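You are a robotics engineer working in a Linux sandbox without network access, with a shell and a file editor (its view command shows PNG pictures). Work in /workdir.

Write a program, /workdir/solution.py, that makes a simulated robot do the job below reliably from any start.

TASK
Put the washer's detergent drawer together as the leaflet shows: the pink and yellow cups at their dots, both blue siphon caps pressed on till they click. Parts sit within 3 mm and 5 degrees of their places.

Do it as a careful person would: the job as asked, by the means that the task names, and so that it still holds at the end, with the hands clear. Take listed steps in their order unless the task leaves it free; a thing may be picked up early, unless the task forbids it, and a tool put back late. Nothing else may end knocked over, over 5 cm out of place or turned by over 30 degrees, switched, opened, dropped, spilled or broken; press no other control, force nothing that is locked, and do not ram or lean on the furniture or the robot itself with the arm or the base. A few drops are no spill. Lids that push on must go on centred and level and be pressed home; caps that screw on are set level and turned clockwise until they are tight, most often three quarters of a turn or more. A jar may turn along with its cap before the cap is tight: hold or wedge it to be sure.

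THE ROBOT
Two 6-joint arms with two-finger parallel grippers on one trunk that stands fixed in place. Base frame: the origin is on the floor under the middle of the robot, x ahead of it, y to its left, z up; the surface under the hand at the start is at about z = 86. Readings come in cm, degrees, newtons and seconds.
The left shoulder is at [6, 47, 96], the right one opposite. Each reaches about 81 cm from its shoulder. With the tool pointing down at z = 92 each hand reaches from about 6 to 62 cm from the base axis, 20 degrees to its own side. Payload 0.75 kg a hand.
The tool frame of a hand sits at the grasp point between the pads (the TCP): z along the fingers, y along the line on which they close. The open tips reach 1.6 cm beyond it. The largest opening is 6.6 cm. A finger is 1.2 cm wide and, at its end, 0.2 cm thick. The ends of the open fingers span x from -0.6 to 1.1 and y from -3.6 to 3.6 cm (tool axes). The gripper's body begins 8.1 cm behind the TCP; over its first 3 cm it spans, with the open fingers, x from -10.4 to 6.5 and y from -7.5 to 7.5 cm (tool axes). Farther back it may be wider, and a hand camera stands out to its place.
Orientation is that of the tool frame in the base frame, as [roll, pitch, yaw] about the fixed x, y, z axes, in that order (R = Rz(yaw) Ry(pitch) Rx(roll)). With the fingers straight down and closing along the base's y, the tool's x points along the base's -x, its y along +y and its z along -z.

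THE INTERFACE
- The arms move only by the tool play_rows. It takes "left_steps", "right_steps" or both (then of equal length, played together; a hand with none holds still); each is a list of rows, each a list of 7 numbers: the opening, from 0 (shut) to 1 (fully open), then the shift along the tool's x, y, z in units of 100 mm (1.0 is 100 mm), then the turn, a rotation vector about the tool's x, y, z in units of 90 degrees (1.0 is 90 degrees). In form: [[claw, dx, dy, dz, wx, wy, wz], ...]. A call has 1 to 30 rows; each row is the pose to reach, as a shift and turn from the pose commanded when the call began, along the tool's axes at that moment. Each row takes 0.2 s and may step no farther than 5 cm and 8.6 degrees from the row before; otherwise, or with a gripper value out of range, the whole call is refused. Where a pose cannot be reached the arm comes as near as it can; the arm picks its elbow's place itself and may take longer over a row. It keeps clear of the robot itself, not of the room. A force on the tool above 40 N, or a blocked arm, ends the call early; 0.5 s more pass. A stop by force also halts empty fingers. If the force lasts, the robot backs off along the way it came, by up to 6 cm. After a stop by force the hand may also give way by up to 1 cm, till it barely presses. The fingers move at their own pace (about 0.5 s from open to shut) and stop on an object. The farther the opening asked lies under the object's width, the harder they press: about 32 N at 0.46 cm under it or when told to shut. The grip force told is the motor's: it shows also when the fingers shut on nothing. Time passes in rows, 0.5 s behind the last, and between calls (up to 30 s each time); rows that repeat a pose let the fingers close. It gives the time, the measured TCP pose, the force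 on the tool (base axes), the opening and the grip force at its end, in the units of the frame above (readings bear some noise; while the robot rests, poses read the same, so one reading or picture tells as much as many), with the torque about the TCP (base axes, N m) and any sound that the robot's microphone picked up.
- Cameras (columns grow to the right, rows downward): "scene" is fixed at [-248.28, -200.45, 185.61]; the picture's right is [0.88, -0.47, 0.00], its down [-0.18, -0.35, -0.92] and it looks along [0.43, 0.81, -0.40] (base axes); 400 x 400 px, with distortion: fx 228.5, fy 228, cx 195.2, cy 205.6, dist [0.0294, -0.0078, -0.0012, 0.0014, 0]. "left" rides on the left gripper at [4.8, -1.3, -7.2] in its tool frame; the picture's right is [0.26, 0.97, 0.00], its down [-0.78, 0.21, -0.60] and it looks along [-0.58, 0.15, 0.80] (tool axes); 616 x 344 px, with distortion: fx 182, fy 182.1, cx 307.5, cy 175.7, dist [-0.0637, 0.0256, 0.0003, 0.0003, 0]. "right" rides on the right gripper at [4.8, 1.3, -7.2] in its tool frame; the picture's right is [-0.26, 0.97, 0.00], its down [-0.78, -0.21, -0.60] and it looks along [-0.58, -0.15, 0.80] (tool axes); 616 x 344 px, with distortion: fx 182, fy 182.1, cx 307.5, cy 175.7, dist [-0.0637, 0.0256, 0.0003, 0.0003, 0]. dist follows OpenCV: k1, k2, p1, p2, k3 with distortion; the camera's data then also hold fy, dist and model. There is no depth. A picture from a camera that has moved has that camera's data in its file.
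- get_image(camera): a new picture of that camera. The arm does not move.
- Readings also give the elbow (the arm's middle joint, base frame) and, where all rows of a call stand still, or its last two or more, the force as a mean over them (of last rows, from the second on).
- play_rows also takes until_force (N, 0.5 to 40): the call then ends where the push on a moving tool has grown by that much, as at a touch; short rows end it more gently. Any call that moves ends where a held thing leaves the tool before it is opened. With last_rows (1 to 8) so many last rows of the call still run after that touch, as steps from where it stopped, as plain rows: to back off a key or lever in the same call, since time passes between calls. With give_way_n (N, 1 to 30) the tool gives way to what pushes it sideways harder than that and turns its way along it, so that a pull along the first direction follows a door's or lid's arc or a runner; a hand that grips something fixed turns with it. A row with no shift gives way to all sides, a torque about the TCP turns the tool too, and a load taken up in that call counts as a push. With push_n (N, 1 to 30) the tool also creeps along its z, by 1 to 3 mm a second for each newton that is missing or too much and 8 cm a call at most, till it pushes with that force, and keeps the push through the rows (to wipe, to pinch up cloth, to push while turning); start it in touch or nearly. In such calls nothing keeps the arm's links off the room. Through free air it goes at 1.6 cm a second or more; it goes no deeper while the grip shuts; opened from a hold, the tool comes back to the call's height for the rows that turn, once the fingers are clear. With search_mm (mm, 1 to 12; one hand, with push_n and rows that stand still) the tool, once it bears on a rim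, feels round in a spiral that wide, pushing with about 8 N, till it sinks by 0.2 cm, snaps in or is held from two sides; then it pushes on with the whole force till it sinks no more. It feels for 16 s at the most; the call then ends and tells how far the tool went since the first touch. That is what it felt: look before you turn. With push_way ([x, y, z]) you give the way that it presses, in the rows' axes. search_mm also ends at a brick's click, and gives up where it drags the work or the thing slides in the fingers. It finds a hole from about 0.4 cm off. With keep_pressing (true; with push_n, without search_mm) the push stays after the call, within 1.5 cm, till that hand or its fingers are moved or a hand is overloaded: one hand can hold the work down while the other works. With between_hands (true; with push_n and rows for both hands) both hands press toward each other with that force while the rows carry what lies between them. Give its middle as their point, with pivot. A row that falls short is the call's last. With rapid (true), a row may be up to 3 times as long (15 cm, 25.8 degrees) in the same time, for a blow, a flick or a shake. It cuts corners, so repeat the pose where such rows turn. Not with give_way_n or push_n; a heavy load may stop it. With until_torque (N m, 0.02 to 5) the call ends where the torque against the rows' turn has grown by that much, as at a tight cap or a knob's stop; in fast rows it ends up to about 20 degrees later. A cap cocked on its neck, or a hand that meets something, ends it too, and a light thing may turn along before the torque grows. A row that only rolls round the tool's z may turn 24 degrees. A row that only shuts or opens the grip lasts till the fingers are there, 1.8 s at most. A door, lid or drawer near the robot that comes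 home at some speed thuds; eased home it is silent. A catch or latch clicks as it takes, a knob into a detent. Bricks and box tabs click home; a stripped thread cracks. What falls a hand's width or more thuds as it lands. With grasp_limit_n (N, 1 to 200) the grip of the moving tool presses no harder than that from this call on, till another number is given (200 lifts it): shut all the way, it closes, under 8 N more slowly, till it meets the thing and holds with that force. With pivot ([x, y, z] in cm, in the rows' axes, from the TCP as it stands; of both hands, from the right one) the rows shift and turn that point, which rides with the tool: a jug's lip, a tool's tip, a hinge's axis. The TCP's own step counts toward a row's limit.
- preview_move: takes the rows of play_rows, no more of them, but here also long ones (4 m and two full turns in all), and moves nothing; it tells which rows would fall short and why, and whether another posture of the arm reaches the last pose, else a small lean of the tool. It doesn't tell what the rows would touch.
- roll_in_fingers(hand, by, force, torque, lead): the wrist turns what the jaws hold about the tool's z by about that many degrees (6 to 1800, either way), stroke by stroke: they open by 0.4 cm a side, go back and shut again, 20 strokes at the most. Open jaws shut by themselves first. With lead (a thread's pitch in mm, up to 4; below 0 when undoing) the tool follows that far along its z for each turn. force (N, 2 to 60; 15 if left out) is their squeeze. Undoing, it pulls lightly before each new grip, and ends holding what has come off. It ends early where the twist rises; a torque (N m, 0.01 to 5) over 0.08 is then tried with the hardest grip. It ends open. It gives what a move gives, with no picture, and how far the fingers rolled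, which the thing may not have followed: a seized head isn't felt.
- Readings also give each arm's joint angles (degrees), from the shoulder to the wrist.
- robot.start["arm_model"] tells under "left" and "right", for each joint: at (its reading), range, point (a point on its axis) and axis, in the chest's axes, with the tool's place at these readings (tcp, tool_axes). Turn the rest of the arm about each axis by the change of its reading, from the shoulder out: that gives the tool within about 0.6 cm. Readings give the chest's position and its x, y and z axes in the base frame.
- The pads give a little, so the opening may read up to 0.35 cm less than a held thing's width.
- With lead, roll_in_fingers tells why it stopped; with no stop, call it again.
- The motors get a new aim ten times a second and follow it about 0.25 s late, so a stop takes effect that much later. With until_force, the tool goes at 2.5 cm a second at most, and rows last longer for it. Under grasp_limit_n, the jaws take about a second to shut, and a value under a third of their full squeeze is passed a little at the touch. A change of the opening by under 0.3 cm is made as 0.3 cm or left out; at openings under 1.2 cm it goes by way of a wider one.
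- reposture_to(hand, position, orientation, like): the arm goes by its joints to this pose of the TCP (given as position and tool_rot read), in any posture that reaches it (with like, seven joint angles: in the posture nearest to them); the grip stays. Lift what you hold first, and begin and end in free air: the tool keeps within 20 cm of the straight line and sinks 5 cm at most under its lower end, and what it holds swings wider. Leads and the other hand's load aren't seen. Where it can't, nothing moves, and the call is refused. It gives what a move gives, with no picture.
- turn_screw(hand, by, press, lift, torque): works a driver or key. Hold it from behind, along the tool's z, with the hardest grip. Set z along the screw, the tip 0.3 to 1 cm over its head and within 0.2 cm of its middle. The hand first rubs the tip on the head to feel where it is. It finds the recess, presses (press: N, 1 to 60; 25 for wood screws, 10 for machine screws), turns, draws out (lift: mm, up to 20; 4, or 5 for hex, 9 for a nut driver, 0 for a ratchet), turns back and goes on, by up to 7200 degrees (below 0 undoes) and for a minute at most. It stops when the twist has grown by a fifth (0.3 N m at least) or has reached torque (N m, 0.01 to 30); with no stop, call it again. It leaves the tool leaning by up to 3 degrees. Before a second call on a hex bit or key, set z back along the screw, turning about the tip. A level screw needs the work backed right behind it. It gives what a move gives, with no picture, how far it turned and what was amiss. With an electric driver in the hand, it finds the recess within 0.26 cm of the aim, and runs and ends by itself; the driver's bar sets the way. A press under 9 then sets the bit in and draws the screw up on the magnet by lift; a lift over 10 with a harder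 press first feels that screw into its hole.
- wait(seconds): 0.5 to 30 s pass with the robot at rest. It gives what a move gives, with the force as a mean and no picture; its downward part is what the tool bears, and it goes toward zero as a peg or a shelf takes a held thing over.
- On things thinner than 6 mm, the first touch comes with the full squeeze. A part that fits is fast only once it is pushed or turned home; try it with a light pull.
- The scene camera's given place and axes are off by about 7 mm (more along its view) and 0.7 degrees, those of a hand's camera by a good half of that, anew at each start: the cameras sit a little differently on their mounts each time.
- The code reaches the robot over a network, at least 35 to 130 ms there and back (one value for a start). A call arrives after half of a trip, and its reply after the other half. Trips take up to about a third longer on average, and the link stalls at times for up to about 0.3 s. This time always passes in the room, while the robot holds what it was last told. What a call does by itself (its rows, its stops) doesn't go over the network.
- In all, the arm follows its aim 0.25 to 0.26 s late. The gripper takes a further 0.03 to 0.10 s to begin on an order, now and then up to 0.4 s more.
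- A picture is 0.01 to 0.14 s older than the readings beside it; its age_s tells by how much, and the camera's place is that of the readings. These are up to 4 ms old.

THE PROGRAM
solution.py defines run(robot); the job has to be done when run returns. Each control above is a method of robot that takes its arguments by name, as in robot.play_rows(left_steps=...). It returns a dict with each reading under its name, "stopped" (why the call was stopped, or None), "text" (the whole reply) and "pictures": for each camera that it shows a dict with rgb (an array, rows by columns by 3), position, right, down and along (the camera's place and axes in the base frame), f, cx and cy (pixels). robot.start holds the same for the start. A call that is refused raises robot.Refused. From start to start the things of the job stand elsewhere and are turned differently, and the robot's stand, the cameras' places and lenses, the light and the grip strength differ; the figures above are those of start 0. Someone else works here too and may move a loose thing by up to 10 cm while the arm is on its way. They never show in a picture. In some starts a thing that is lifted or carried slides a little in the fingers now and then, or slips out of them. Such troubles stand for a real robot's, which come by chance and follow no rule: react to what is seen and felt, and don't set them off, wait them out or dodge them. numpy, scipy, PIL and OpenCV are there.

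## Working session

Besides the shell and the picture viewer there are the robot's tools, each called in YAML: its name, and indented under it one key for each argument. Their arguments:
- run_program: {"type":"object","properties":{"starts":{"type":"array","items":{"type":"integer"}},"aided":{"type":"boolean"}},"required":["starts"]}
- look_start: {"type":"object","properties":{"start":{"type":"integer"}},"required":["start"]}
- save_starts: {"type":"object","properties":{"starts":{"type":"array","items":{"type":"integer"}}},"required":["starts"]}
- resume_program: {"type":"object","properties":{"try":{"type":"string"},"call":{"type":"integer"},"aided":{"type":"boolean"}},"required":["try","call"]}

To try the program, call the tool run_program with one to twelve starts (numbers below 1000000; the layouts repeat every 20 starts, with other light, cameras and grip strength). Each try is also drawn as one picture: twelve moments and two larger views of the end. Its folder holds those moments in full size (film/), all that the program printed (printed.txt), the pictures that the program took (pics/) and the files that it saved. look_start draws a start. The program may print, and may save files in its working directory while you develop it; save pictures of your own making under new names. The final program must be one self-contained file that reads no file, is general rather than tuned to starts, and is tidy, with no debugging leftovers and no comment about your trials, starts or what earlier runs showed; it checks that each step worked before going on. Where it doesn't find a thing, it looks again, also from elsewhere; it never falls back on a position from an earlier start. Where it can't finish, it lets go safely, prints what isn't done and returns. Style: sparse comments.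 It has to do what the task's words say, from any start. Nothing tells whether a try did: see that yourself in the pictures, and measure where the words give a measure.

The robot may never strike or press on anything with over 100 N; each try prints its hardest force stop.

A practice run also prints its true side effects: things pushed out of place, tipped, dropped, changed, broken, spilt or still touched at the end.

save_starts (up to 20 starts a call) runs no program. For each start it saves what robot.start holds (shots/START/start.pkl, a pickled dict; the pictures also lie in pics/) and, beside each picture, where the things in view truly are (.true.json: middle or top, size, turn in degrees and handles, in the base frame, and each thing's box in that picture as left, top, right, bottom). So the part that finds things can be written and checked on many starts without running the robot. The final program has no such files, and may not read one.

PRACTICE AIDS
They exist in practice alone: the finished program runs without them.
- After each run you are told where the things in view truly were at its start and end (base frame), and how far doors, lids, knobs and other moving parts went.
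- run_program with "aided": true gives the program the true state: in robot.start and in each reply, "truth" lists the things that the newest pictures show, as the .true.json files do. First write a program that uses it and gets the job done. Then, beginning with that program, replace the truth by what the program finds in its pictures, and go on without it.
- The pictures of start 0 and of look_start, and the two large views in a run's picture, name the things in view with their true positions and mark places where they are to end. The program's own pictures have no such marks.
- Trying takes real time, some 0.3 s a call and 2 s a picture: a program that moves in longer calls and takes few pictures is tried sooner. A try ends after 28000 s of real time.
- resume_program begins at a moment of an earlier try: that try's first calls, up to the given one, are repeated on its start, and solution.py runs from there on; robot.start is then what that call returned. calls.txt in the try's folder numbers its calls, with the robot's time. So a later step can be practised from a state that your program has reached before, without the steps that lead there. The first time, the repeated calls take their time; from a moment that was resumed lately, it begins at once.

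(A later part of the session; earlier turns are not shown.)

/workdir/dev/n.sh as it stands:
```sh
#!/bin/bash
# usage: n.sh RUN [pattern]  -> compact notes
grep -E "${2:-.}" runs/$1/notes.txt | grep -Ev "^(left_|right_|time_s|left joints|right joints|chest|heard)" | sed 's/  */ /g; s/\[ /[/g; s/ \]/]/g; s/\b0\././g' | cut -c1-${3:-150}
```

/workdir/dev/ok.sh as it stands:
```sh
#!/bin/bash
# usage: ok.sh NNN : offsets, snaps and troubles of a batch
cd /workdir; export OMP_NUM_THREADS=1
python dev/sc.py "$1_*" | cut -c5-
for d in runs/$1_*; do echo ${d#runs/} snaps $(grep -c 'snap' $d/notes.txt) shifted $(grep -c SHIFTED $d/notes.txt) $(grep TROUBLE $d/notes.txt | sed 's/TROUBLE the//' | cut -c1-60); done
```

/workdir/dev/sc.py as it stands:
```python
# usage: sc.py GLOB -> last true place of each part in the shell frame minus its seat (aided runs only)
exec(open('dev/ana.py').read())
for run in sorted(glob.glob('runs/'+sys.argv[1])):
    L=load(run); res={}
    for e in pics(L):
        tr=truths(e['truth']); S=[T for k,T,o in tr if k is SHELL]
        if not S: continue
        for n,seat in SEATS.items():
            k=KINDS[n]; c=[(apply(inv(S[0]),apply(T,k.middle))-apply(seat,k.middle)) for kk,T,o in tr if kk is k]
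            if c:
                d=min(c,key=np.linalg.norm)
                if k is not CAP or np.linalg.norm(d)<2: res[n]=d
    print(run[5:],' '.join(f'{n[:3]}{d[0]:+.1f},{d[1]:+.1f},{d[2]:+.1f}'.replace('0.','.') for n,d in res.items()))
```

run_program:
  starts: [203,208,202,223,222,212,213,214,215,216,217,218]
  aided: true

```text
start 203: the program ran to its end; ended at 647 s after 371 calls; force stops 0; side effects: none; picture: runs/038_start203/film.png
truly, at the start (base frame, cm): detergent drawer shell middle [43.2, 16.2, 88.6], turned -101.0 degrees; softener cup middle [27.5, 30.0, 87.7], turned 29.0 degrees; bleach cup middle [28.9, 19.0, 87.7], turned 61.0 degrees; liquid gate middle [31.5, -12.1, 89.4], turned -104.0 degrees; strainer plate middle [30.4, -16.6, 89.4], turned -104.0 degrees; cup cover middle [44.4, -12.0, 87.2], turned -91.0 degrees; front panel middle [37.9, -5.1, 89.5], turned 1.0 degrees; siphon cap middle [27.3, 4.0, 86.9], turned -110.0 degrees; siphon cap middle [28.7, -4.8, 86.9], turned 147.0 degrees; drying block middle [30.9, -14.4, 86.8], turned -104.0 degrees; bath thermometer middle [55.0, 30.6, 86.8], turned -90.0 degrees; denture middle [58.8, 12.2, 86.7], turned -75.0 degrees; battery tester middle [57.0, -1.0, 87.9], turned -90.0 degrees; top middle right bench drawer middle [44.0, 8.4, 71.1], slid to 0.0 (shut 0.0, open 36.8); detergent drawer leaflet middle [39.4, -43.3, 99.3], turned -91.0 degrees; electric toothbrush middle [70.0, 20.0, 97.2], turned -90.0 degrees
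truly, at the end (base frame, cm): detergent drawer shell middle [38.7, 17.0, 88.6], turned -49.0 degrees; softener cup middle [36.8, 23.5, 88.1], turned 131.0 degrees; bleach cup middle [41.4, 18.2, 88.1], turned 131.0 degrees; liquid gate middle [35.4, 16.2, 89.4], turned -49.0 degrees; strainer plate middle [46.9, 11.8, 89.3], turned 131.0 degrees; cup cover middle [39.1, 20.9, 91.7], turned 131.0 degrees; front panel middle [31.1, 25.9, 89.5], turned -49.0 degrees; siphon cap middle [41.4, 18.2, 89.0], turned -172.0 degrees; siphon cap middle [36.8, 23.5, 89.0], turned -107.0 degrees; detergent drawer leaflet middle [39.4, -43.3, 99.3], turned -91.0 degrees; drying block middle [31.0, -14.4, 86.8], turned -104.0 degrees; water jug middle [58.6, 45.2, 94.0], turned -150.0 degrees; thermometer button middle [55.0, 26.2, 87.9], slid to -0.0 (shut 0.0, open 0.4); bath thermometer middle [55.0, 30.6, 86.8], turned -90.0 degrees; wet hairbrush middle [56.0, -30.1, 87.6], turned -84.0 degrees
truly, parts that move: top middle right bench drawer slides from 0 (shut) to 368 (open) mm: 0 at the start, 0 to 0 on the way, 0 at the end; thermometer button slides from 0 (shut) to 4 (open) mm: -0 at the start, -0 to -0 on the way, -0 at the end; brush head turns from 0 (shut) to 360 (open) degrees: -0 at the start, -0 to -0 on the way, -0 at the end; top middle left bench drawer slides from 0 (shut) to 368 (open) mm: 0 at the start, 0 to 0 on the way, 0 at the end; toothbrush button slides from 0 (shut) to 4 (open) mm: -0 at the start, -0 to -0 on the way, -0 at the end; top right bench drawer slides from 0 (shut) to 368 (open) mm: 0 at the start, 0 to 0 on the way, 0 at the end; next dose button slides from 0 (shut) to 4 (open) mm: -0 at the start, -0 to -0 on the way, -0 at the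 end
All parts are fitted.

start 208: the program ran to its end; ended at 1140 s after 770 calls; force stops 0; side effects: none; picture: runs/038_start208/film.png
truly, at the start (base frame, cm): detergent drawer shell middle [43.2, 8.5, 88.6], turned -98.0 degrees; softener cup middle [30.6, 21.7, 87.7], turned -113.0 degrees; bleach cup middle [30.8, 11.1, 87.7], turned -93.0 degrees; liquid gate middle [30.1, -16.3, 89.4], turned -82.0 degrees; strainer plate middle [30.7, -20.8, 89.4], turned -82.0 degrees; cup cover middle [46.3, -15.5, 87.2], turned -91.0 degrees; front panel middle [39.1, -13.5, 89.5], turned 1.0 degrees; siphon cap middle [27.5, -3.8, 86.9], turned -17.0 degrees; siphon cap middle [27.4, 1.3, 86.9], turned 79.0 degrees; drying block middle [30.4, -18.5, 86.8], turned -82.0 degrees; detergent drawer leaflet middle [38.9, -48.6, 99.3], turned -93.0 degrees; battery tester middle [57.0, -6.0, 87.9], turned -90.0 degrees; denture middle [58.8, 7.2, 86.7], turned -75.0 degrees; bath thermometer middle [55.0, 25.6, 86.8], turned -90.0 degrees; wet hairbrush middle [56.0, -35.1, 87.6], turned -84.0 degrees; dosing cup middle [64.0, -23.0, 88.0], turned -90.0 degrees
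truly, at the end (base frame, cm): detergent drawer shell middle [36.2, 3.8, 88.6], turned -16.0 degrees; softener cup middle [31.2, 8.3, 88.1], turned -16.0 degrees; bleach cup middle [37.8, 6.2, 88.1], turned -16.0 degrees; liquid gate middle [33.9, 1.4, 89.4], turned -16.0 degrees; cup cover middle [34.5, 7.3, 91.7], turned -16.0 degrees; front panel middle [24.9, 7.1, 89.5], turned -16.0 degrees; siphon cap middle [31.2, 8.3, 89.0], turned -46.0 degrees; siphon cap middle [37.8, 6.2, 89.0], turned -74.0 degrees; detergent drawer leaflet middle [38.9, -48.6, 99.3], turned -93.0 degrees; drying block middle [30.4, -18.5, 86.8], turned -82.0 degrees; water jug middle [58.6, 40.2, 94.0], turned -150.0 degrees; wet hairbrush middle [56.0, -35.1, 87.6], turned -84.0 degrees
truly, parts that move: brush head turns from 0 (shut) to 360 (open) degrees: -0 at the start, -0 to -0 on the way, -0 at the end; top middle right bench drawer slides from 0 (shut) to 368 (open) mm: 0 at the start, 0 to 0 on the way, 0 at the end; thermometer button slides from 0 (shut) to 4 (open) mm: -0 at the start, -0 to -0 on the way, -0 at the end; toothbrush button slides from 0 (shut) to 4 (open) mm: -0 at the start, -0 to -0 on the way, -0 at the end; top right bench drawer slides from 0 (shut) to 368 (open) mm: 0 at the start, 0 to 0 on the way, 0 at the end
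All parts are fitted.

start 202: the program ran to its end; ended at 708 s after 383 calls; force stops 0; side effects: none; picture: runs/038_start202/film.png
truly, at the start (base frame, cm): detergent drawer shell middle [52.3, 13.3, 88.6], turned -91.0 degrees; softener cup middle [39.0, 27.0, 87.7], turned 128.0 degrees; bleach cup middle [39.0, 10.5, 87.7], turned -90.0 degrees; liquid gate middle [39.2, -9.7, 89.4], turned -85.0 degrees; strainer plate middle [39.6, -14.2, 89.4], turned -85.0 degrees; cup cover middle [56.6, -8.8, 87.2], turned -89.0 degrees; siphon cap middle [35.5, 1.9, 86.9], turned -120.0 degrees; siphon cap middle [40.7, 1.0, 86.9], turned -128.0 degrees; detergent drawer leaflet middle [48.4, -43.7, 99.3], turned -90.0 degrees; drying block middle [39.4, -12.0, 86.8], turned -85.0 degrees
truly, at the end (base frame, cm): detergent drawer shell middle [45.5, 4.4, 88.6], turned -8.0 degrees; softener cup middle [39.8, 8.0, 88.1], turned 172.0 degrees; bleach cup middle [46.7, 7.0, 88.1], turned -8.0 degrees; liquid gate middle [43.6, 1.6, 89.4], turned -8.0 degrees; strainer plate middle [55.1, 5.9, 89.3], turned -8.0 degrees; cup cover middle [43.2, 7.6, 91.7], turned -8.0 degrees; front panel middle [33.8, 5.9, 89.5], turned -8.0 degrees; siphon cap middle [39.8, 8.0, 89.0], turned -65.0 degrees; siphon cap middle [46.7, 7.0, 89.0], turned -118.0 degrees; detergent drawer leaflet middle [48.4, -43.7, 99.3], turned -90.0 degrees; drying block middle [39.3, -11.8, 86.8], turned -85.0 degrees
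truly, parts that move: top middle right bench drawer slides from 0 (shut) to 368 (open) mm: 0 at the start, 0 to 0 on the way, 0 at the end; toothbrush button slides from 0 (shut) to 4 (open) mm: -0 at the start, -0 to -0 on the way, -0 at the end; top middle left bench drawer slides from 0 (shut) to 368 (open) mm: 0 at the start, 0 to 0 on the way, 0 at the end; brush head turns from 0 (shut) to 360 (open) degrees: -0 at the start, -0 to -0 on the way, -0 at the end; thermometer button slides from 0 (shut) to 4 (open) mm: -0 at the start, -0 to -0 on the way, -0 at the end; top right bench drawer slides from 0 (shut) to 368 (open) mm: 0 at the start, 0 to 0 on the way, 0 at the end
All parts are fitted.

start 223: the program ran to its end; ended at 657 s after 383 calls; force stops 0; side effects: none; picture: runs/038_start223/film.png
truly, at the start (base frame, cm): detergent drawer shell middle [43.2, 16.2, 88.6], turned -101.0 degrees; softener cup middle [27.5, 30.0, 87.7], turned 29.0 degrees; bleach cup middle [28.9, 19.0, 87.7], turned 61.0 degrees; liquid gate middle [31.5, -12.1, 89.4], turned -104.0 degrees; strainer plate middle [30.4, -16.6, 89.4], turned -104.0 degrees; cup cover middle [44.4, -12.0, 87.2], turned -91.0 degrees; front panel middle [37.9, -5.1, 89.5], turned 1.0 degrees; siphon cap middle [27.3, 4.0, 86.9], turned -110.0 degrees; siphon cap middle [28.7, -4.8, 86.9], turned 147.0 degrees; drying block middle [30.9, -14.4, 86.8], turned -104.0 degrees; bath thermometer middle [55.0, 30.6, 86.8], turned -90.0 degrees; denture middle [58.8, 12.2, 86.7], turned -75.0 degrees; battery tester middle [57.0, -1.0, 87.9], turned -90.0 degrees; brush head middle [68.8, 20.0, 107.5], turned to -0.0 degrees (shut 0.0, open 360.0); detergent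 drawer leaflet middle [39.4, -43.3, 99.3], turned -91.0 degrees; top middle right bench drawer middle [44.0, 8.4, 71.1], slid to 0.0 (shut 0.0, open 36.8)
truly, at the end (base frame, cm): detergent drawer shell middle [36.8, 15.8, 88.6], turned -46.0 degrees; softener cup middle [34.5, 22.2, 88.1], turned 134.0 degrees; bleach cup middle [39.4, 17.2, 88.1], turned 134.0 degrees; liquid gate middle [33.6, 14.9, 89.4], turned -46.0 degrees; strainer plate middle [45.3, 11.2, 89.3], turned 134.0 degrees; cup cover middle [37.0, 19.7, 91.7], turned 134.0 degrees; front panel middle [28.5, 24.2, 89.5], turned -46.0 degrees; siphon cap middle [34.5, 22.2, 89.0], turned 166.0 degrees; detergent drawer leaflet middle [39.4, -43.3, 99.3], turned -91.0 degrees; drying block middle [30.9, -14.3, 86.8], turned -105.0 degrees; water jug middle [58.6, 45.2, 94.0], turned -150.0 degrees; bath thermometer middle [55.0, 30.6, 86.8], turned -90.0 degrees; wet hairbrush middle [56.0, -30.1, 87.6], turned -84.0 degrees
truly, parts that move: brush head turns from 0 (shut) to 360 (open) degrees: -0 at the start, -0 to -0 on the way, -0 at the end; top middle right bench drawer slides from 0 (shut) to 368 (open) mm: 0 at the start, 0 to 0 on the way, 0 at the end; thermometer button slides from 0 (shut) to 4 (open) mm: -0 at the start, -0 to -0 on the way, -0 at the end; top middle left bench drawer slides from 0 (shut) to 368 (open) mm: 0 at the start, 0 to 0 on the way, 0 at the end; toothbrush button slides from 0 (shut) to 4 (open) mm: -0 at the start, -0 to -0 on the way, -0 at the end; top right bench drawer slides from 0 (shut) to 368 (open) mm: 0 at the start, 0 to 0 on the way, 0 at the end; next dose button slides from 0 (shut) to 4 (open) mm: -0 at the start, -0 to -0 on the way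, -0 at the end
All parts are fitted.

start 222: the program ran to its end; ended at 772 s after 430 calls; force stops 0; side effects: none; picture: runs/038_start222/film.png
truly, at the start (base frame, cm): detergent drawer shell middle [52.3, 13.3, 88.6], turned -91.0 degrees; softener cup middle [39.0, 27.0, 87.7], turned 128.0 degrees; bleach cup middle [39.0, 10.5, 87.7], turned -90.0 degrees; liquid gate middle [39.2, -9.7, 89.4], turned -85.0 degrees; strainer plate middle [39.6, -14.2, 89.4], turned -85.0 degrees; cup cover middle [56.6, -8.8, 87.2], turned -89.0 degrees; front panel middle [48.4, -11.1, 89.5], turned -8.0 degrees; siphon cap middle [35.5, 1.9, 86.9], turned -120.0 degrees; drying block middle [39.4, -12.0, 86.8], turned -85.0 degrees; detergent drawer leaflet middle [48.4, -43.7, 99.3], turned -90.0 degrees
truly, at the end (base frame, cm): detergent drawer shell middle [39.0, 8.6, 88.6], turned 92.0 degrees; softener cup middle [36.3, 2.3, 88.1], turned -88.0 degrees; bleach cup middle [36.1, 9.3, 88.1], turned 91.0 degrees; liquid gate middle [42.0, 7.1, 89.4], turned 91.0 degrees; strainer plate middle [35.9, 17.8, 89.3], turned 92.0 degrees; cup cover middle [36.2, 5.9, 91.7], turned 92.0 degrees; front panel middle [39.4, -3.2, 89.5], turned 92.0 degrees; siphon cap middle [36.3, 2.3, 89.0], turned 82.0 degrees; siphon cap middle [36.1, 9.3, 89.0], turned -124.0 degrees; detergent drawer leaflet middle [48.4, -43.7, 99.3], turned -90.0 degrees; drying block middle [39.4, -12.0, 86.8], turned -85.0 degrees
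truly, parts that move: top middle right bench drawer slides from 0 (shut) to 368 (open) mm: 0 at the start, 0 to 0 on the way, 0 at the end; top middle left bench drawer slides from 0 (shut) to 368 (open) mm: 0 at the start, 0 to 0 on the way, 0 at the end; toothbrush button slides from 0 (shut) to 4 (open) mm: -0 at the start, -0 to -0 on the way, -0 at the end; brush head turns from 0 (shut) to 360 (open) degrees: -0 at the start, -0 to -0 on the way, -0 at the end; thermometer button slides from 0 (shut) to 4 (open) mm: -0 at the start, -0 to -0 on the way, -0 at the end; top right bench drawer slides from 0 (shut) to 368 (open) mm: 0 at the start, 0 to 0 on the way, 0 at the end; next dose button slides from 0 (shut) to 4 (open) mm: -0 at the start, -0 to -0 on the way, -0 at the end
All parts are fitted.

start 212: the program ran to its end; ended at 789 s after 411 calls; force stops 0; side effects: none; picture: runs/038_start212/film.png
truly, at the start (base frame, cm): detergent drawer shell middle [47.5, 12.0, 88.6], turned -91.0 degrees; softener cup middle [35.4, 29.4, 87.7], turned -120.0 degrees; bleach cup middle [35.0, 14.1, 87.7], turned -72.0 degrees; liquid gate middle [36.2, -11.7, 89.4], turned -89.0 degrees; strainer plate middle [36.3, -16.3, 89.4], turned -89.0 degrees; cup cover middle [50.7, -12.5, 87.2], turned -90.0 degrees; front panel middle [44.0, -11.9, 89.5], turned -6.0 degrees; siphon cap middle [34.6, 6.8, 86.9], turned 127.0 degrees; siphon cap middle [36.8, -3.0, 86.9], turned 6.0 degrees; drying block middle [36.3, -14.0, 86.8], turned -89.0 degrees; bath thermometer middle [60.0, 30.6, 86.8], turned -90.0 degrees; detergent drawer leaflet middle [43.4, -43.7, 99.3], turned -90.0 degrees; denture middle [63.8, 12.2, 86.7],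 turned -75.0 degrees; battery tester middle [62.0, -1.0, 87.9], turned -90.0 degrees; top middle right bench drawer middle [49.0, 8.4, 71.1], slid to 0.0 (shut 0.0, open 36.8); brush head middle [73.8, 20.0, 107.5], turned to -0.0 degrees (shut 0.0, open 360.0)
truly, at the end (base frame, cm): detergent drawer shell middle [35.7, 7.8, 88.6], turned 102.0 degrees; softener cup middle [34.2, 1.1, 88.1], turned 102.0 degrees; bleach cup middle [32.8, 8.0, 88.1], turned 102.0 degrees; liquid gate middle [39.0, 6.8, 89.4], turned 102.0 degrees; strainer plate middle [31.1, 16.3, 89.4], turned 102.0 degrees; cup cover middle [33.4, 4.5, 91.7], turned 102.0 degrees; front panel middle [38.2, -3.7, 89.5], turned 102.0 degrees; siphon cap middle [34.2, 1.1, 89.0], turned 44.0 degrees; siphon cap middle [32.8, 8.0, 89.0], turned 54.0 degrees; detergent drawer leaflet middle [43.4, -43.7, 99.3], turned -90.0 degrees; drying block middle [36.3, -13.9, 86.8], turned -89.0 degrees
truly, parts that move: top middle right bench drawer slides from 0 (shut) to 368 (open) mm: 0 at the start, 0 to 0 on the way, 0 at the end; brush head turns from 0 (shut) to 360 (open) degrees: -0 at the start, -0 to -0 on the way, -0 at the end; top middle left bench drawer slides from 0 (shut) to 368 (open) mm: 0 at the start, 0 to 0 on the way, 0 at the end; thermometer button slides from 0 (shut) to 4 (open) mm: -0 at the start, -0 to -0 on the way, -0 at the end; toothbrush button slides from 0 (shut) to 4 (open) mm: -0 at the start, -0 to -0 on the way, -0 at the end; top right bench drawer slides from 0 (shut) to 368 (open) mm: 0 at the start, 0 to 0 on the way, 0 at the end
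All parts are fitted.

start 213: the program ran to its end; ended at 777 s after 404 calls; force stops 0; side effects: none; picture: runs/038_start213/film.png
truly, at the start (base frame, cm): detergent drawer shell middle [43.8, 8.4, 88.6], turned -94.0 degrees; softener cup middle [39.6, 24.5, 87.7], turned 80.0 degrees; bleach cup middle [31.3, 11.8, 87.7], turned -99.0 degrees; liquid gate middle [29.5, -19.0, 89.4], turned -95.0 degrees; strainer plate middle [29.1, -23.6, 89.4], turned -95.0 degrees; cup cover middle [45.6, -15.5, 87.2], turned -81.0 degrees; front panel middle [36.4, -17.1, 89.5], turned 6.0 degrees; siphon cap middle [32.3, 5.4, 86.9], turned -11.0 degrees; siphon cap middle [30.2, -10.2, 86.9], turned -59.0 degrees; drying block middle [29.3, -21.3, 86.8], turned -95.0 degrees; bath thermometer middle [55.0, 25.6, 86.8], turned -90.0 degrees; denture middle [58.8, 7.2, 86.7], turned -75.0 degrees; battery tester middle [57.0, -6.0, 87.9], turned -90.0 degrees; top middle right bench drawer middle [44.0, 3.4, 71.1], slid to 0.0 (shut 0.0, open 36.8); detergent drawer leaflet middle [38.5, -48.8, 99.3], turned -90.0 degrees; brush head middle [68.8, 15.0, 107.5], turned to -0.0 degrees (shut 0.0, open 360.0)
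truly, at the end (base frame, cm): detergent drawer shell middle [35.8, 3.2, 88.6], turned -19.0 degrees; softener cup middle [31.0, 7.9, 88.1], turned 161.0 degrees; bleach cup middle [37.6, 5.6, 88.1], turned -19.0 degrees; liquid gate middle [33.3, 0.9, 89.4], turned -20.0 degrees; strainer plate middle [45.5, 2.8, 89.3], turned -19.0 degrees; cup cover middle [34.2, 6.8, 91.7], turned -20.0 degrees; front panel middle [24.7, 7.1, 89.5], turned -19.0 degrees; siphon cap middle [37.6, 5.6, 89.0], turned -75.0 degrees; siphon cap middle [31.0, 7.9, 89.0], turned 28.0 degrees; detergent drawer leaflet middle [38.5, -48.8, 99.3], turned -90.0 degrees; drying block middle [29.3, -21.4, 86.8], turned -95.0 degrees; water jug middle [58.6, 40.2, 94.0], turned -150.0 degrees; bath thermometer middle [55.0, 25.6, 86.8], turned -90.0 degrees; thermometer button middle [55.0, 21.2, 87.9], slid to -0.0 (shut 0.0, open 0.4)
truly, parts that move: top middle right bench drawer slides from 0 (shut) to 368 (open) mm: 0 at the start, 0 to 0 on the way, 0 at the end; brush head turns from 0 (shut) to 360 (open) degrees: -0 at the start, -0 to -0 on the way, -0 at the end; thermometer button slides from 0 (shut) to 4 (open) mm: -0 at the start, -0 to -0 on the way, -0 at the end; toothbrush button slides from 0 (shut) to 4 (open) mm: -0 at the start, -0 to -0 on the way, -0 at the end; top right bench drawer slides from 0 (shut) to 368 (open) mm: 0 at the start, 0 to 0 on the way, 0 at the end
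All parts are fitted.

start 214: the program ran to its end; ended at 716 s after 371 calls; force stops 0; side effects: none; picture: runs/038_start214/film.png
truly, at the start (base frame, cm): detergent drawer shell middle [49.2, 5.9, 88.6], turned -91.0 degrees; softener cup middle [36.1, 19.3, 87.7], turned -11.0 degrees; bleach cup middle [32.6, 10.2, 87.7], turned 135.0 degrees; liquid gate middle [34.9, -16.0, 89.4], turned -89.0 degrees; strainer plate middle [35.0, -20.6, 89.4], turned -89.0 degrees; cup cover middle [50.7, -17.8, 87.2], turned -93.0 degrees; front panel middle [43.2, -18.1, 89.5], turned 6.0 degrees; siphon cap middle [35.2, 1.2, 86.9], turned -155.0 degrees; siphon cap middle [35.9, -8.6, 86.9], turned 49.0 degrees; drying block middle [34.9, -18.3, 86.8], turned -89.0 degrees; bath thermometer middle [60.0, 25.6, 86.8], turned -90.0 degrees; denture middle [63.8, 7.2, 86.7], turned -75.0 degrees; detergent drawer leaflet middle [43.8, -48.4, 99.3], turned -90.0 degrees; battery tester middle [62.0, -6.0, 87.9], turned -90.0 degrees; top middle right bench drawer middle [49.0, 3.4, 71.1], slid to 0.0 (shut 0.0, open 36.8)
truly, at the end (base frame, cm): detergent drawer shell middle [38.3, 1.3, 88.6], turned 144.0 degrees; bleach cup middle [36.0, -0.5, 88.1], turned -36.0 degrees; liquid gate middle [41.3, 2.8, 89.4], turned -37.0 degrees; strainer plate middle [29.1, 4.5, 89.4], turned -36.0 degrees; front panel middle [47.9, -5.7, 89.5], turned 144.0 degrees; siphon cap middle [36.0, -0.5, 89.0], turned 57.0 degrees; detergent drawer leaflet middle [43.8, -48.4, 99.3], turned -90.0 degrees; drying block middle [34.9, -18.6, 86.8], turned -89.0 degrees
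truly, parts that move: top middle right bench drawer slides from 0 (shut) to 368 (open) mm: 0 at the start, 0 to 0 on the way, 0 at the end; brush head turns from 0 (shut) to 360 (open) degrees: -0 at the start, -0 to -0 on the way, -0 at the end; thermometer button slides from 0 (shut) to 4 (open) mm: -0 at the start, -0 to -0 on the way, -0 at the end; toothbrush button slides from 0 (shut) to 4 (open) mm: -0 at the start, -0 to -0 on the way, -0 at the end; top right bench drawer slides from 0 (shut) to 368 (open) mm: 0 at the start, 0 to 0 on the way, 0 at the end
All parts are fitted.

start 215: the program ran to its end; ended at 597 s after 340 calls; force stops 0; side effects: none; picture: runs/038_start215/film.png
truly, at the start (base frame, cm): detergent drawer shell middle [41.7, 14.0, 88.6], turned -86.0 degrees; softener cup middle [34.8, 31.1, 87.7], turned -52.0 degrees; bleach cup middle [29.8, 20.1, 87.7], turned -152.0 degrees; liquid gate middle [33.1, -11.1, 89.4], turned -102.0 degrees; strainer plate middle [32.2, -15.6, 89.4], turned -102.0 degrees; cup cover middle [52.0, -12.1, 87.2], turned -176.0 degrees; front panel middle [39.7, -9.3, 89.5], turned 178.0 degrees; siphon cap middle [29.0, 14.0, 87.8], turned -85.0 degrees; siphon cap middle [27.5, -0.1, 86.9], turned 113.0 degrees; drying block middle [32.7, -13.3, 86.8], turned -102.0 degrees; bath thermometer middle [55.0, 30.6, 86.8], turned -90.0 degrees; battery tester middle [57.0, -1.0, 87.9], turned -90.0 degrees; denture middle [58.8, 12.2, 86.7], turned -75.0 degrees; detergent drawer leaflet middle [36.0, -41.3, 99.3], turned -89.0 degrees; brush head middle [68.8, 20.0, 107.5], turned to -0.0 degrees (shut 0.0, open 360.0); top middle right bench drawer middle [44.0,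 8.4, 71.1], slid to 0.0 (shut 0.0, open 36.8)
truly, at the end (base frame, cm): detergent drawer shell middle [28.6, 5.5, 88.6], turned 92.0 degrees; softener cup middle [26.0, -0.8, 88.1], turned 92.0 degrees; bleach cup middle [25.7, 6.2, 88.1], turned 93.0 degrees; liquid gate middle [31.7, 4.1, 89.4], turned 92.0 degrees; strainer plate middle [25.4, 14.6, 89.3], turned 92.0 degrees; cup cover middle [25.9, 2.8, 91.7], turned -87.0 degrees; front panel middle [29.1, -6.2, 89.5], turned 93.0 degrees; siphon cap middle [25.7, 6.2, 89.0], turned 161.0 degrees; siphon cap middle [26.0, -0.8, 89.0], turned -73.0 degrees; detergent drawer leaflet middle [36.0, -41.3, 99.3], turned -89.0 degrees; drying block middle [32.6, -13.4, 86.8], turned -102.0 degrees; water jug middle [58.6, 45.2, 94.0], turned -150.0 degrees; bath thermometer middle [55.0, 30.6, 86.8], turned -90.0 degrees; wet hairbrush middle [56.0, -30.1, 87.6], turned -84.0 degrees
truly, parts that move: brush head turns from 0 (shut) to 360 (open) degrees: -0 at the start, -0 to -0 on the way, -0 at the end; top middle right bench drawer slides from 0 (shut) to 368 (open) mm: 0 at the start, 0 to 0 on the way, 0 at the end; top middle left bench drawer slides from 0 (shut) to 368 (open) mm: 0 at the start, 0 to 0 on the way, 0 at the end; thermometer button slides from 0 (shut) to 4 (open) mm: -0 at the start, -0 to -0 on the way, -0 at the end; toothbrush button slides from 0 (shut) to 4 (open) mm: -0 at the start, -0 to -0 on the way, -0 at the end; top right bench drawer slides from 0 (shut) to 368 (open) mm: 0 at the start, 0 to 0 on the way, 0 at the end
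All parts are fitted.

start 216: the program ran to its end; ended at 627 s after 365 calls; force stops 0; side effects: none; picture: runs/038_start216/film.png
truly, at the start (base frame, cm): detergent drawer shell middle [42.8, 16.8, 88.6], turned -94.0 degrees; softener cup middle [30.7, 29.0, 87.7], turned -120.0 degrees; bleach cup middle [30.5, 13.6, 87.7], turned -90.0 degrees; liquid gate middle [32.0, -12.8, 89.4], turned -90.0 degrees; strainer plate middle [32.1, -17.4, 89.4], turned -90.0 degrees; cup cover middle [45.9, -11.4, 87.2], turned -92.0 degrees; front panel middle [39.1, -11.8, 89.5], turned 5.0 degrees; siphon cap middle [27.2, 3.0, 87.8], turned -98.0 degrees; siphon cap middle [32.8, -4.3, 86.9], turned -139.0 degrees; drying block middle [32.0, -15.1, 86.8], turned -90.0 degrees; denture middle [58.8, 12.2, 86.7], turned -75.0 degrees; battery tester middle [57.0, -1.0, 87.9], turned -90.0 degrees; detergent drawer leaflet middle [38.4, -43.7, 99.3], turned -90.0 degrees; bath thermometer middle [55.0, 30.6, 86.8], turned -90.0 degrees; top middle right bench drawer middle [44.0, 8.4, 71.1], slid to 0.0 (shut 0.0, open 36.8); brush head middle [68.8, 20.0, 107.5], turned to -0.0 degrees (shut 0.0, open 360.0)
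truly, at the end (base frame, cm): detergent drawer shell middle [28.3, 11.2, 88.6], turned 89.0 degrees; softener cup middle [25.4, 5.1, 88.1], turned 89.0 degrees; bleach cup middle [25.4, 12.1, 88.1], turned 89.0 degrees; liquid gate middle [31.3, 9.6, 89.4], turned -91.0 degrees; strainer plate middle [25.7, 20.5, 89.3], turned 89.0 degrees; cup cover middle [25.4, 8.6, 91.7], turned -91.0 degrees; front panel middle [28.1, -0.5, 89.5], turned 89.0 degrees; siphon cap middle [25.4, 5.1, 89.0], turned 113.0 degrees; siphon cap middle [25.4, 12.1, 89.0], turned -2.0 degrees; detergent drawer leaflet middle [38.4, -43.7, 99.3], turned -90.0 degrees; drying block middle [32.0, -15.2, 86.8], turned -90.0 degrees; water jug middle [58.6, 45.2, 94.0], turned -150.0 degrees; bath thermometer middle [55.0, 30.6, 86.8], turned -90.0 degrees; wet hairbrush middle [56.0, -30.1, 87.6], turned -84.0 degrees
truly, parts that move: top middle right bench drawer slides from 0 (shut) to 368 (open) mm: 0 at the start, 0 to 0 on the way, 0 at the end; brush head turns from 0 (shut) to 360 (open) degrees: -0 at the start, -0 to -0 on the way, -0 at the end; thermometer button slides from 0 (shut) to 4 (open) mm: -0 at the start, -0 to -0 on the way, -0 at the end; toothbrush button slides from 0 (shut) to 4 (open) mm: -0 at the start, -0 to -0 on the way, -0 at the end; top middle left bench drawer slides from 0 (shut) to 368 (open) mm: 0 at the start, 0 to 0 on the way, 0 at the end; top right bench drawer slides from 0 (shut) to 368 (open) mm: 0 at the start, 0 to 0 on the way, 0 at the end
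All parts are fitted.

start 217: the program ran to its end; ended at 683 s after 376 calls; force stops 0; side effects: none; picture: runs/038_start217/film.png
truly, at the start (base frame, cm): detergent drawer shell middle [44.8, 10.9, 88.6], turned -92.0 degrees; softener cup middle [37.8, 29.6, 87.7], turned 121.0 degrees; bleach cup middle [31.7, 14.1, 87.7], turned -71.0 degrees; liquid gate middle [29.9, -12.8, 89.4], turned -88.0 degrees; strainer plate middle [30.1, -17.4, 89.4], turned -88.0 degrees; cup cover middle [45.7, -12.5, 87.2], turned -90.0 degrees; front panel middle [38.5, -13.2, 89.5], turned 0.0 degrees; siphon cap middle [25.7, 5.1, 86.9], turned -179.0 degrees; siphon cap middle [31.1, -3.8, 86.9], turned 127.0 degrees; drying block middle [30.0, -15.1, 86.8], turned -88.0 degrees; detergent drawer leaflet middle [37.9, -43.4, 99.3], turned -86.0 degrees; denture middle [58.8, 12.2, 86.7], turned -75.0 degrees; bath thermometer middle [55.0, 30.6, 86.8], turned -90.0 degrees; battery tester middle [57.0, -1.0, 87.9], turned -90.0 degrees; top middle right bench drawer middle [44.0, 8.4, 71.1], slid to 0.0 (shut 0.0, open 36.8); brush head middle [68.8, 20.0, 107.5], turned to -0.0 degrees (shut 0.0, open 360.0)
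truly, at the end (base frame, cm): detergent drawer shell middle [34.1, 9.7, 88.6], turned 78.0 degrees; softener cup middle [30.1, 4.2, 88.1], turned -102.0 degrees; bleach cup middle [31.5, 11.2, 88.1], turned 79.0 degrees; liquid gate middle [36.8, 7.6, 89.4], turned -102.0 degrees; strainer plate middle [33.2, 19.4, 89.3], turned -102.0 degrees; cup cover middle [30.8, 7.7, 91.7], turned -102.0 degrees; front panel middle [31.8, -1.8, 89.5], turned 78.0 degrees; siphon cap middle [30.1, 4.2, 89.0], turned 37.0 degrees; detergent drawer leaflet middle [37.9, -43.4, 99.3], turned -86.0 degrees; drying block middle [30.0, -15.3, 86.8], turned -88.0 degrees; water jug middle [58.6, 45.2, 94.0], turned -150.0 degrees
truly, parts that move: top middle right bench drawer slides from 0 (shut) to 368 (open) mm: 0 at the start, 0 to 0 on the way, 0 at the end; brush head turns from 0 (shut) to 360 (open) degrees: -0 at the start, -0 to -0 on the way, -0 at the end; thermometer button slides from 0 (shut) to 4 (open) mm: -0 at the start, -0 to -0 on the way, -0 at the end; toothbrush button slides from 0 (shut) to 4 (open) mm: -0 at the start, -0 to -0 on the way, -0 at the end; top middle left bench drawer slides from 0 (shut) to 368 (open) mm: 0 at the start, 0 to 0 on the way, 0 at the end; top right bench drawer slides from 0 (shut) to 368 (open) mm: 0 at the start, 0 to 0 on the way, 0 at the end
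All parts are fitted.

start 218: the program ran to its end; ended at 665 s after 386 calls; force stops 0; side effects: none; picture: runs/038_start218/film.png
truly, at the start (base frame, cm): detergent drawer shell middle [48.8, 16.1, 88.6], turned -83.0 degrees; softener cup middle [37.7, 35.8, 87.7], turned -16.0 degrees; bleach cup middle [36.2, 19.6, 87.7], turned 89.0 degrees; liquid gate middle [35.4, -2.4, 89.4], turned -79.0 degrees; strainer plate middle [36.3, -6.9, 89.4], turned -79.0 degrees; cup cover middle [50.7, -7.5, 87.2], turned -90.0 degrees; front panel middle [43.4, -6.9, 89.5], turned -7.0 degrees; siphon cap middle [37.4, 9.6, 87.8], turned -73.0 degrees; siphon cap middle [34.4, 5.5, 86.9], turned 173.0 degrees; drying block middle [35.9, -4.7, 86.8], turned -79.0 degrees; detergent drawer leaflet middle [40.3, -38.6, 99.3], turned -92.0 degrees; battery tester middle [62.0, 4.0, 87.9], turned -90.0 degrees; denture middle [63.8, 17.2, 86.7], turned -75.0 degrees; bath thermometer middle [60.0, 35.6, 86.8], turned -90.0 degrees; brush head middle [73.8, 25.0, 107.5], turned to -0.0 degrees (shut 0.0, open 360.0)
truly, at the end (base frame, cm): detergent drawer shell middle [48.4, 16.3, 88.6], turned -84.0 degrees; softener cup middle [50.5, 22.8, 88.1], turned 96.0 degrees; bleach cup middle [51.2, 15.8, 88.1], turned 96.0 degrees; liquid gate middle [45.3, 17.5, 89.4], turned -84.0 degrees; cup cover middle [51.0, 19.3, 91.7], turned -84.0 degrees; front panel middle [47.1, 28.0, 89.5], turned -84.0 degrees; siphon cap middle [50.5, 22.8, 89.0], turned 143.0 degrees; siphon cap middle [51.2, 15.8, 89.0], turned 116.0 degrees; detergent drawer leaflet middle [40.3, -38.6, 99.3], turned -92.0 degrees
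truly, parts that move: brush head turns from 0 (shut) to 360 (open) degrees: -0 at the start, -0 to -0 on the way, -0 at the end; top middle right bench drawer slides from 0 (shut) to 368 (open) mm: 0 at the start, 0 to 0 on the way, 0 at the end; top middle left bench drawer slides from 0 (shut) to 368 (open) mm: 0 at the start, 0 to 0 on the way, 0 at the end; thermometer button slides from 0 (shut) to 4 (open) mm: -0 at the start, -0 to -0 on the way, -0 at the end; toothbrush button slides from 0 (shut) to 4 (open) mm: -0 at the start, -0 to -0 on the way, -0 at the end; top right bench drawer slides from 0 (shut) to 368 (open) mm: 0 at the start, 0 to 0 on the way, 0 at the end
All parts are fitted.
```

```bash
cd /workdir; export OMP_NUM_THREADS=1; dev/ok.sh 038; dev/n.sh 038_start208 "PLAN|TROUBLE|SITS|LOCATE|TWIN|SHIFTED|REPLY" | head -120
```

```text
start202 pin+.0,-.1,+.1 yel-.0,-.1,+.1 cov-.1,-.0,+.0 gat+.0,-.0,+.1 str+.1,-.0,+.1 pan-.0,-.1,+.0 cap+.0,-.1,-.2 cap-.0,-.1,-.2
start203 pin-.0,-.0,+.1 yel+.0,-.0,+.1 cov-.0,+.0,+.0 gat-.1,-.0,+.1 str+.2,-.1,+.1 pan+.0,+.1,+.0 cap-.0,-.0,-.2 cap+.0,-.0,-.2
start208 pin+.1,+.1,+.1 yel+.0,-.1,+.1 cov+.1,+.0,+.0 gat-.0,+.1,+.1 str+.1,-.1,+.1 pan-.0,+.1,+.0 cap+.1,+.1,-.2 cap+.0,-.1,-.2
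start212 pin-.1,+.0,+.1 yel-.1,-.1,+.1 cov-.1,+.1,+.0 gat-.2,-.0,+.1 str+.1,-.1,+.1 pan-.0,-.1,+.0 cap-.1,+.0,-.2 cap-.1,-.1,-.2
start213 pin+.1,+.0,+.1 yel+.1,+.0,+.1 cov-.0,+.0,+.0 gat-.1,+.0,+.1 str+.2,-.1,+.1 pan-.0,+.1,+.0 cap+.1,+.0,-.2 cap+.1,+.0,-.2
start214 pin+.0,-.0,+.1 yel-.0,-.0,+.1 cov+.1,-.0,+.0 gat-.0,+.0,+.1 str+.2,-.0,+.1 pan-.1,+.0,+.0 cap+.0,-.0,-.2 cap-.0,-.0,-.2
start215 pin-.1,-.0,+.1 yel-.0,+.0,+.1 cov+.0,-.1,+.0 gat-.0,-.0,+.1 str+.1,+.0,+.1 pan+.0,-.1,+.0 cap-.1,-.0,-.2 cap-.0,+.0,-.2
start216 pin+.0,-.1,+.1 yel-.0,+.1,+.1 cov-.0,+.0,+.0 gat-.0,-.0,+.1 str+.1,-.1,+.1 pan+.0,-.0,+.0 cap+.0,-.1,-.2 cap-.0,+.1,-.2
start217 pin-.1,-.1,+.1 yel+.1,+.0,+.1 cov+.0,-.0,+.0 gat+.0,-.1,+.1 str+.2,+.0,+.1 pan+.0,-.1,+.0 cap-.1,-.1,-.2 cap+.1,+.0,-.2
start218 pin-.1,-.1,+.1 yel-.1,-.1,+.1 cov-.1,+.0,+.0 gat-.0,+.0,+.1 str-.0,+.0,+.1 pan-.0,-.1,+.0 cap-.1,-.1,-.2 cap-.1,-.1,-.2
start222 pin-.1,+.1,+.1 yel-.0,+.0,+.1 cov+.0,+.0,+.0 gat-.1,+.1,+.1 str+.2,-.1,+.1 pan-.1,+.0,+.0 cap-.1,+.1,-.2 cap-.0,+.0,-.2
start223 pin-.1,-.1,+.1 yel-.1,-.0,+.1 cov-.0,+.0,+.0 gat-.1,+.1,+.1 str+.1,+.1,+.1 pan-.1,-.1,+.0 cap-.1,-.1,-.2 cap-.1,-.0,-.2
038_start202 snaps 2 shifted 0
038_start203 snaps 2 shifted 0
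038_start208 snaps 2 shifted 0 [299] gate does not go in [337] gate does not go in [372] gate does not go in [413] gate does not go in [449] gate does not go in [484] gate does not go in [520] gate does not go in [558] gate does not go in [596] gate does not go in [631] gate does not go in [666] gate does not go in
038_start212 snaps 2 shifted 0 [224] cover slipped out [238] cover slipped out
038_start213 snaps 2 shifted 0 [104] cap 1 is not where it was
038_start214 snaps 2 shifted 0
038_start215 snaps 2 shifted 0
038_start216 snaps 2 shifted 0 [145] cap 2 is not where it was
038_start217 snaps 2 shifted 0
038_start218 snaps 2 shifted 0 [132] cap 2 slipped out [229] cover slipped out
038_start222 snaps 2 shifted 0 [158] cap 2 slipped out
038_start223 snaps 2 shifted 0
[10] TWIN block
[21] PLAN pink pink .53 left 5 4.60 None
[49] SITS pink .51 [-. .05 -.02 .64 -.04 .01] .51
[49] PLAN yellow yellow .95 left 15 4.60 None
[75] SITS yellow .61 [.03 .07 -.13 1.05 -.17 .17] .59
[77] PLAN cap 1 cap 1 .00 right 90 1.90 [29.08 -11.56]
[97] PLAN cap 1 cap 1 3.54 right 50 1.90 [27.68 -4.68]
[114] PLAN cap 1 cap 1 .28 left 10 1.90 None
[137] SITS cap 1 .80 [-.06 .03 .15 1.75 -1.5 -.07] .70
[145] REPLY None ['heard: snap']
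[151] SITS cap 1 .72 [-.08 -.08 .04 .22 -.08 -.09] .72
[154] PLAN cap 2 cap 2 4.24 left 65 1.90 [27.9 .14]
[171] PLAN cap 2 cap 2 .40 left 10 1.90 None
[197] SITS cap 2 .81 [-.14 .08 .29 1.45 -.97 -.01] .71
[203] REPLY None ['heard: snap']
[209] SITS cap 2 .80 [-.07 .06 .04 1.47 .07 .05] .76
[209] PLAN cover shell .07 left 0 .30 [35.85 5.18]
[221] PLAN cover cover 4.61 right -20 1.40 None
[251] SITS cover .58 [-.06 -.01 -. -.34 -.17 .26] .57
[251] PLAN gate gate .60 right 15 1.40 None
[299] TROUBLE the gate does not go in
[300] PLAN gate gate 5.37 right 15 1.40 None
[337] TROUBLE the gate does not go in
[337] PLAN gate gate 10.37 right 15 1.40 None
[372] TROUBLE the gate does not go in
[372] PLAN gate gate 15.38 right 15 1.40 None
[413] TROUBLE the gate does not go in
[414] PLAN gate gate 20.37 right 15 1.40 None
[449] TROUBLE the gate does not go in
[449] PLAN gate gate 25.38 right 15 1.40 None
[484] TROUBLE the gate does not go in
[485] PLAN gate gate 30.38 right 15 1.40 None
[520] TROUBLE the gate does not go in
[521] PLAN gate gate 35.38 right 15 1.40 None
[558] TROUBLE the gate does not go in
[559] PLAN gate gate 40.39 right 15 1.40 None
[596] TROUBLE the gate does not go in
[596] PLAN gate gate 45.39 right 15 1.40 None
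[631] TROUBLE the gate does not go in
[631] PLAN gate gate 50.39 right 15 1.40 None
[666] TROUBLE the gate does not go in
[666] PLAN gate gate 55.39 right 15 1.40 None
[694] SITS gate .49 [-.05 .07 -.31 .79 1.17 -.34] .46
[694] PLAN strainer strainer 3.56 right 30 1.40 None
[729] SITS strainer .51 [.32 .06 -.15 1.11 -2.4 .34] .45
[729] PLAN panel panel .91 right 15 1.40 None
[760] SITS panel .55 [.15 .01 -.02 -.67 -1.71 -.45] .58
[767] SITS gate .44 [.05 .08 -.13 .39 -1.54 .18] .41
```

```bash
cd /workdir; export OMP_NUM_THREADS=1; dev/n.sh 038_start208 "^\[(2[5-9][0-9]|30[0-9]|31[0-5])\] (GO|look|width|grip)" 170 | head -70; dev/n.sh 038_start208 "^\[(6[6-9][0-9])\] (GO)" 170; cat dev/rel.py | head -20
```

```text
[250] look ['sits', 'expect'] shell .61 [-.22 .05 .08 .22 .18 .25]
[251] look ['advance', 'sits'] cover .58 [-.06 .01 -.02 -.32 -.2 .26]
[253] look ['take', 'expect'] gate .54 [-.1 -.04 -.02 .04 -.01 -.54]
[255] look ['take', 'expect'] gate .56 [-.08 -.09 .02 -.27 .51 .03]
[257] look ['move', 'take'] gate .64 [-.06 -.08 .03 -.29 .31 -.01]
[257] grip miss [.2 .03 .14 -.55 .52 -.23]
[259] look ['move', 'take'] gate .63 [-.04 -.05 . -.27 .24 .04]
[259] grip miss [.04 .03 .03 -.1 .34 .12]
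[260] width 1.32 1.40 16.00
[262] look ['place', 'move'] gate .47 [-.03 -. -.03 .07 .15 .55]
[264] look ['fit_in', 'expect'] shell .50 [-.24 -.09 .19 .08 .71 .09]
[265] look ['move', 'fit_in'] shell .47 [-.02 -.04 .04 -.01 .06 .01] gate .62 [.01 -.13 -.02 -.84 -.11 .26]
[267] look ['insert', 'go'] shell .48 [-.03 .05 .02 .17 .06 .09] gate .64 [. -.04 -.02 -.19 -.02 .18]
[267] GO gate [5.7 -1. 1.] miss [-.07 -.23 -.19] [-.13 -.01 .23] F .60
[269] look ['insert', 'go'] shell .50 [.02 .01 .05 .12 .07 -.] gate .65 [-. -.02 -.01 -.13 .01 .09]
[269] GO gate [5.7 -1. 1.] miss [.04 -.13 -.1] [-.1 -.12 .16] F -.10
[271] look ['passed', 'go'] shell .48 [.03 .02 .01 .08 .03 -.02] gate .63 [-.01 . -.01 .12 .1 .05]
[271] GO gate [4.87 -1. 1.] miss [-. -.14 -.02] [-.41 .09 -.1] F 5.00
[273] look ['passed', 'go'] shell .48 [-.02 .01 .04 .05 .06 -.09] gate .64 [-.01 .03 -.01 .41 .07 -.07]
[273] GO gate [3.97 .9 .] miss [.24 .15 .56] [.38 -.59 -.48] F 3.90
[275] look ['fit_in', 'insert'] shell .49 [-.02 -. .05 .11 .13 .06] gate .66 [-.03 -.06 -.03 -.28 .33 -.1]
[277] look ['insert', 'go'] shell .49 [. .09 .02 .21 -.01 .08] gate .66 [-.01 -.02 -. -.11 .06 .03]
[277] GO gate [5.7 -1. 1.] miss [.01 -.13 -.12] [-.51 -.06 .] F -.50
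[279] look ['passed', 'go'] shell .50 [-.03 .01 .02 .13 .05 .07] gate .66 [-. .02 .01 .15 .01 -.02]
[279] GO gate [4.87 -1. 1.] miss [.05 -.02 .35] [-.26 -.23 .08] F 1.60
[281] look ['passed', 'go'] shell .48 [.02 .03 .04 .08 .06 .02] gate .65 [-.01 .01 -.01 .08 .06 -.03]
[281] GO gate [3.97 .9 .] miss [.19 .18 .51] [.36 -.74 -.43] F 2.60
[283] look ['fit_in', 'insert'] shell .50 [-.02 -. .02 .03 .17 .04] gate .69 [-.03 -.07 -.02 -.47 .29 -.13]
[285] look ['insert', 'go'] shell .48 [. .04 .03 .12 -.04 .08] gate .65 [-.01 -. . -.04 .06 -.05]
[285] GO gate [5.7 -1. 1.] miss [.09 -.08 -.12] [-.17 .03 -.11] F .20
[287] look ['passed', 'go'] shell .48 [-.01 .02 .01 .11 .15 .07] gate .67 [-.01 -.01 -. -.07 .13 -.06]
[287] GO gate [4.87 -1. 1.] miss [.14 -.07 .08] [-.18 -.19 -.34] F -.40
[289] look ['passed', 'go'] shell .45 [.02 -.01 .03 .1 .16 -.03] gate .65 [-.01 .01 -.01 .06 .1 .02]
[289] GO gate [3.97 .9 .] miss [.26 .12 .46] [.33 -.64 -.23] F 2.60
[291] look ['fit_in', 'insert'] shell .49 [-.04 .05 .06 .1 .18 .09] gate .68 [-. -.04 -.02 -.19 . -.03]
[293] look ['insert', 'go'] shell .49 [.01 .08 .05 .18 .01 .13] gate .67 [-.01 -. . -.03 .04 -.05]
[293] GO gate [5.7 -1. 1.] miss [-.01 -.05 -.04] [-.08 .06 -.39] F .20
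[295] look ['passed', 'go'] shell .48 [.04 .02 .02 .12 . .02] gate .65 [. .02 .01 .13 -.02 -.01]
[295] GO gate [4.87 -1. 1.] miss [.09 .02 -.07] [-.15 -.03 -.32] F 1.20
[297] look ['passed', 'go'] shell .45 [.01 . .04 .08 .11 -.07] gate .66 [-.02 .01 -. .14 .17 .02]
[297] GO gate [3.97 .9 .] miss [.22 .09 .45] [.41 -.7 -.46] F 2.50
[299] look ['fit_in', 'insert'] shell .49 [-.02 .02 .05 .11 .16 .12] gate .67 [.01 -.02 -.01 -.14 -.08 -.04]
[302] look ['fit_in', 'expect'] shell .49 [. .03 .04 .09 .03 .04]
[303] look ['move', 'fit_in'] shell .47 [. .02 .06 .04 -.02 .03] gate .68 [.01 .01 -. .11 -.07 .07]
[305] look ['insert', 'go'] shell .48 [-.02 .07 .06 .22 -. .03] gate .63 [. .01 .01 .03 -.04 .03]
[305] GO gate [5.7 -1. 1.] miss [-.06 -.01 .03] [-.28 -.08 .18] F -.20
[307] look ['passed', 'go'] shell .48 [-. .02 .02 .15 .08 .03] gate .66 [. .01 .01 .13 -.02 -.02]
[307] GO gate [4.87 -1. 1.] miss [.02 -.05 .18] [-.24 -.06 .24] F 2.20
[309] look ['passed', 'go'] shell .44 [-.02 -. -.03 -. .04 -.09] gate .64 [-.01 -.01 -.01 -.07 .1 .04]
[309] GO gate [3.97 .9 .] miss [.22 .06 .45] [.41 -.45 -.37] F 2.90
[311] look ['fit_in', 'insert'] shell .48 [-.02 -. .03 .07 .08 .04] gate .67 [. -.02 -.01 -.17 -.04 -.05]
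[313] look ['insert', 'go'] shell .49 [-.02 .05 .05 .19 .01 .04] gate .66 [-. -. . .02 . -.01]
[313] GO gate [5.7 -1. 1.] miss [.02 -.13 -.17] [-.52 .11 -.48] F -.50
[315] look ['passed', 'go'] shell .48 [-.02 .01 .04 .13 .11 .02] gate .65 [. .03 .01 .23 -.01 .01]
[315] GO gate [4.87 -1. 1.] miss [.09 -.02 -.] [-.31 -.27 .19] F .00
[660] GO gate [5.7 -1. 1.] miss [.02 -.08 -.03] [-.43 -.03 .27] F 1.50
[662] GO gate [4.87 -1. 1.] miss [.01 .02 .18] [-.04 .11 -.06] F -.20
[664] GO gate [3.97 .9 .] miss [.03 .24 .45] [.57 -.52 -.15] F 4.00
[671] GO gate [5.7 -1. 1.] miss [-.03 -.06 .01] [-.42 .27 -.07] F .00
[673] GO gate [4.87 -1. 1.] miss [.08 -.03 .12] [-.01 -.11 -.16] F .60
[675] GO gate [3.97 .9 .] miss [.04 .22 .45] [.39 -.35 -.24] F 2.50
[679] GO gate [5.7 -1. 1.] miss [-.06 -.01 -.09] [-.3 -.25 -.01] F -1.00
[681] GO gate [4.87 -1. 1.] miss [.01 -.02 -.06] [-.35 -.28 .17] F -.10
[683] GO gate [3.97 .9 .] miss [-.12 .3 .25] [1.25 -.19 .12] F 1.70
[685] GO gate [3.25 . .] miss [.04 .53 -.47] [-.14 -.7 .12] F .00
[687] GO gate [1.8 . .] miss [-.04 .52 .11] [.64 -.39 1.04] F .20
[689] GO gate [0 0 0] miss [-.02 .52 -.06] [1.63 -.18 .49] F 2.20
# believed vs true pose of the worked part in the shell frame, at insertion looks
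exec(open('dev/ana.py').read())
for run in sys.argv[2:]:
    L=load(run)
    for e in pics(L):
        if 'scores' not in e or not e['truth']: continue
        names=[n for n in e['scores'] if n.startswith(sys.argv[1])]
        if not names or 'shell' not in e['scores']: continue
        J,arm=after(L,e); t=J.things[names[0]]; tr=e['truth']
        S=[T for k,T,o in truths(tr) if k is SHELL]
        if not S or not t.found() or not J.shell.found(): continue
        b=apply(inv(J.shell.pose()),t.middle())
        c=min([(np.linalg.norm(apply(inv(S[0]),o['centre'])-b),i,apply(inv(S[0]),o['centre']),o['tilt']) for i,(k,T,o) in enumerate(truths(tr)) if k is t.kind] or [None])
        if c: print(run,e['n'],t.name,e['tag'].split('/')[-2],'believed',b.round(2),'true',c[2].round(2),'tilt',round(tipped(t.pose()),1),c[3])
```

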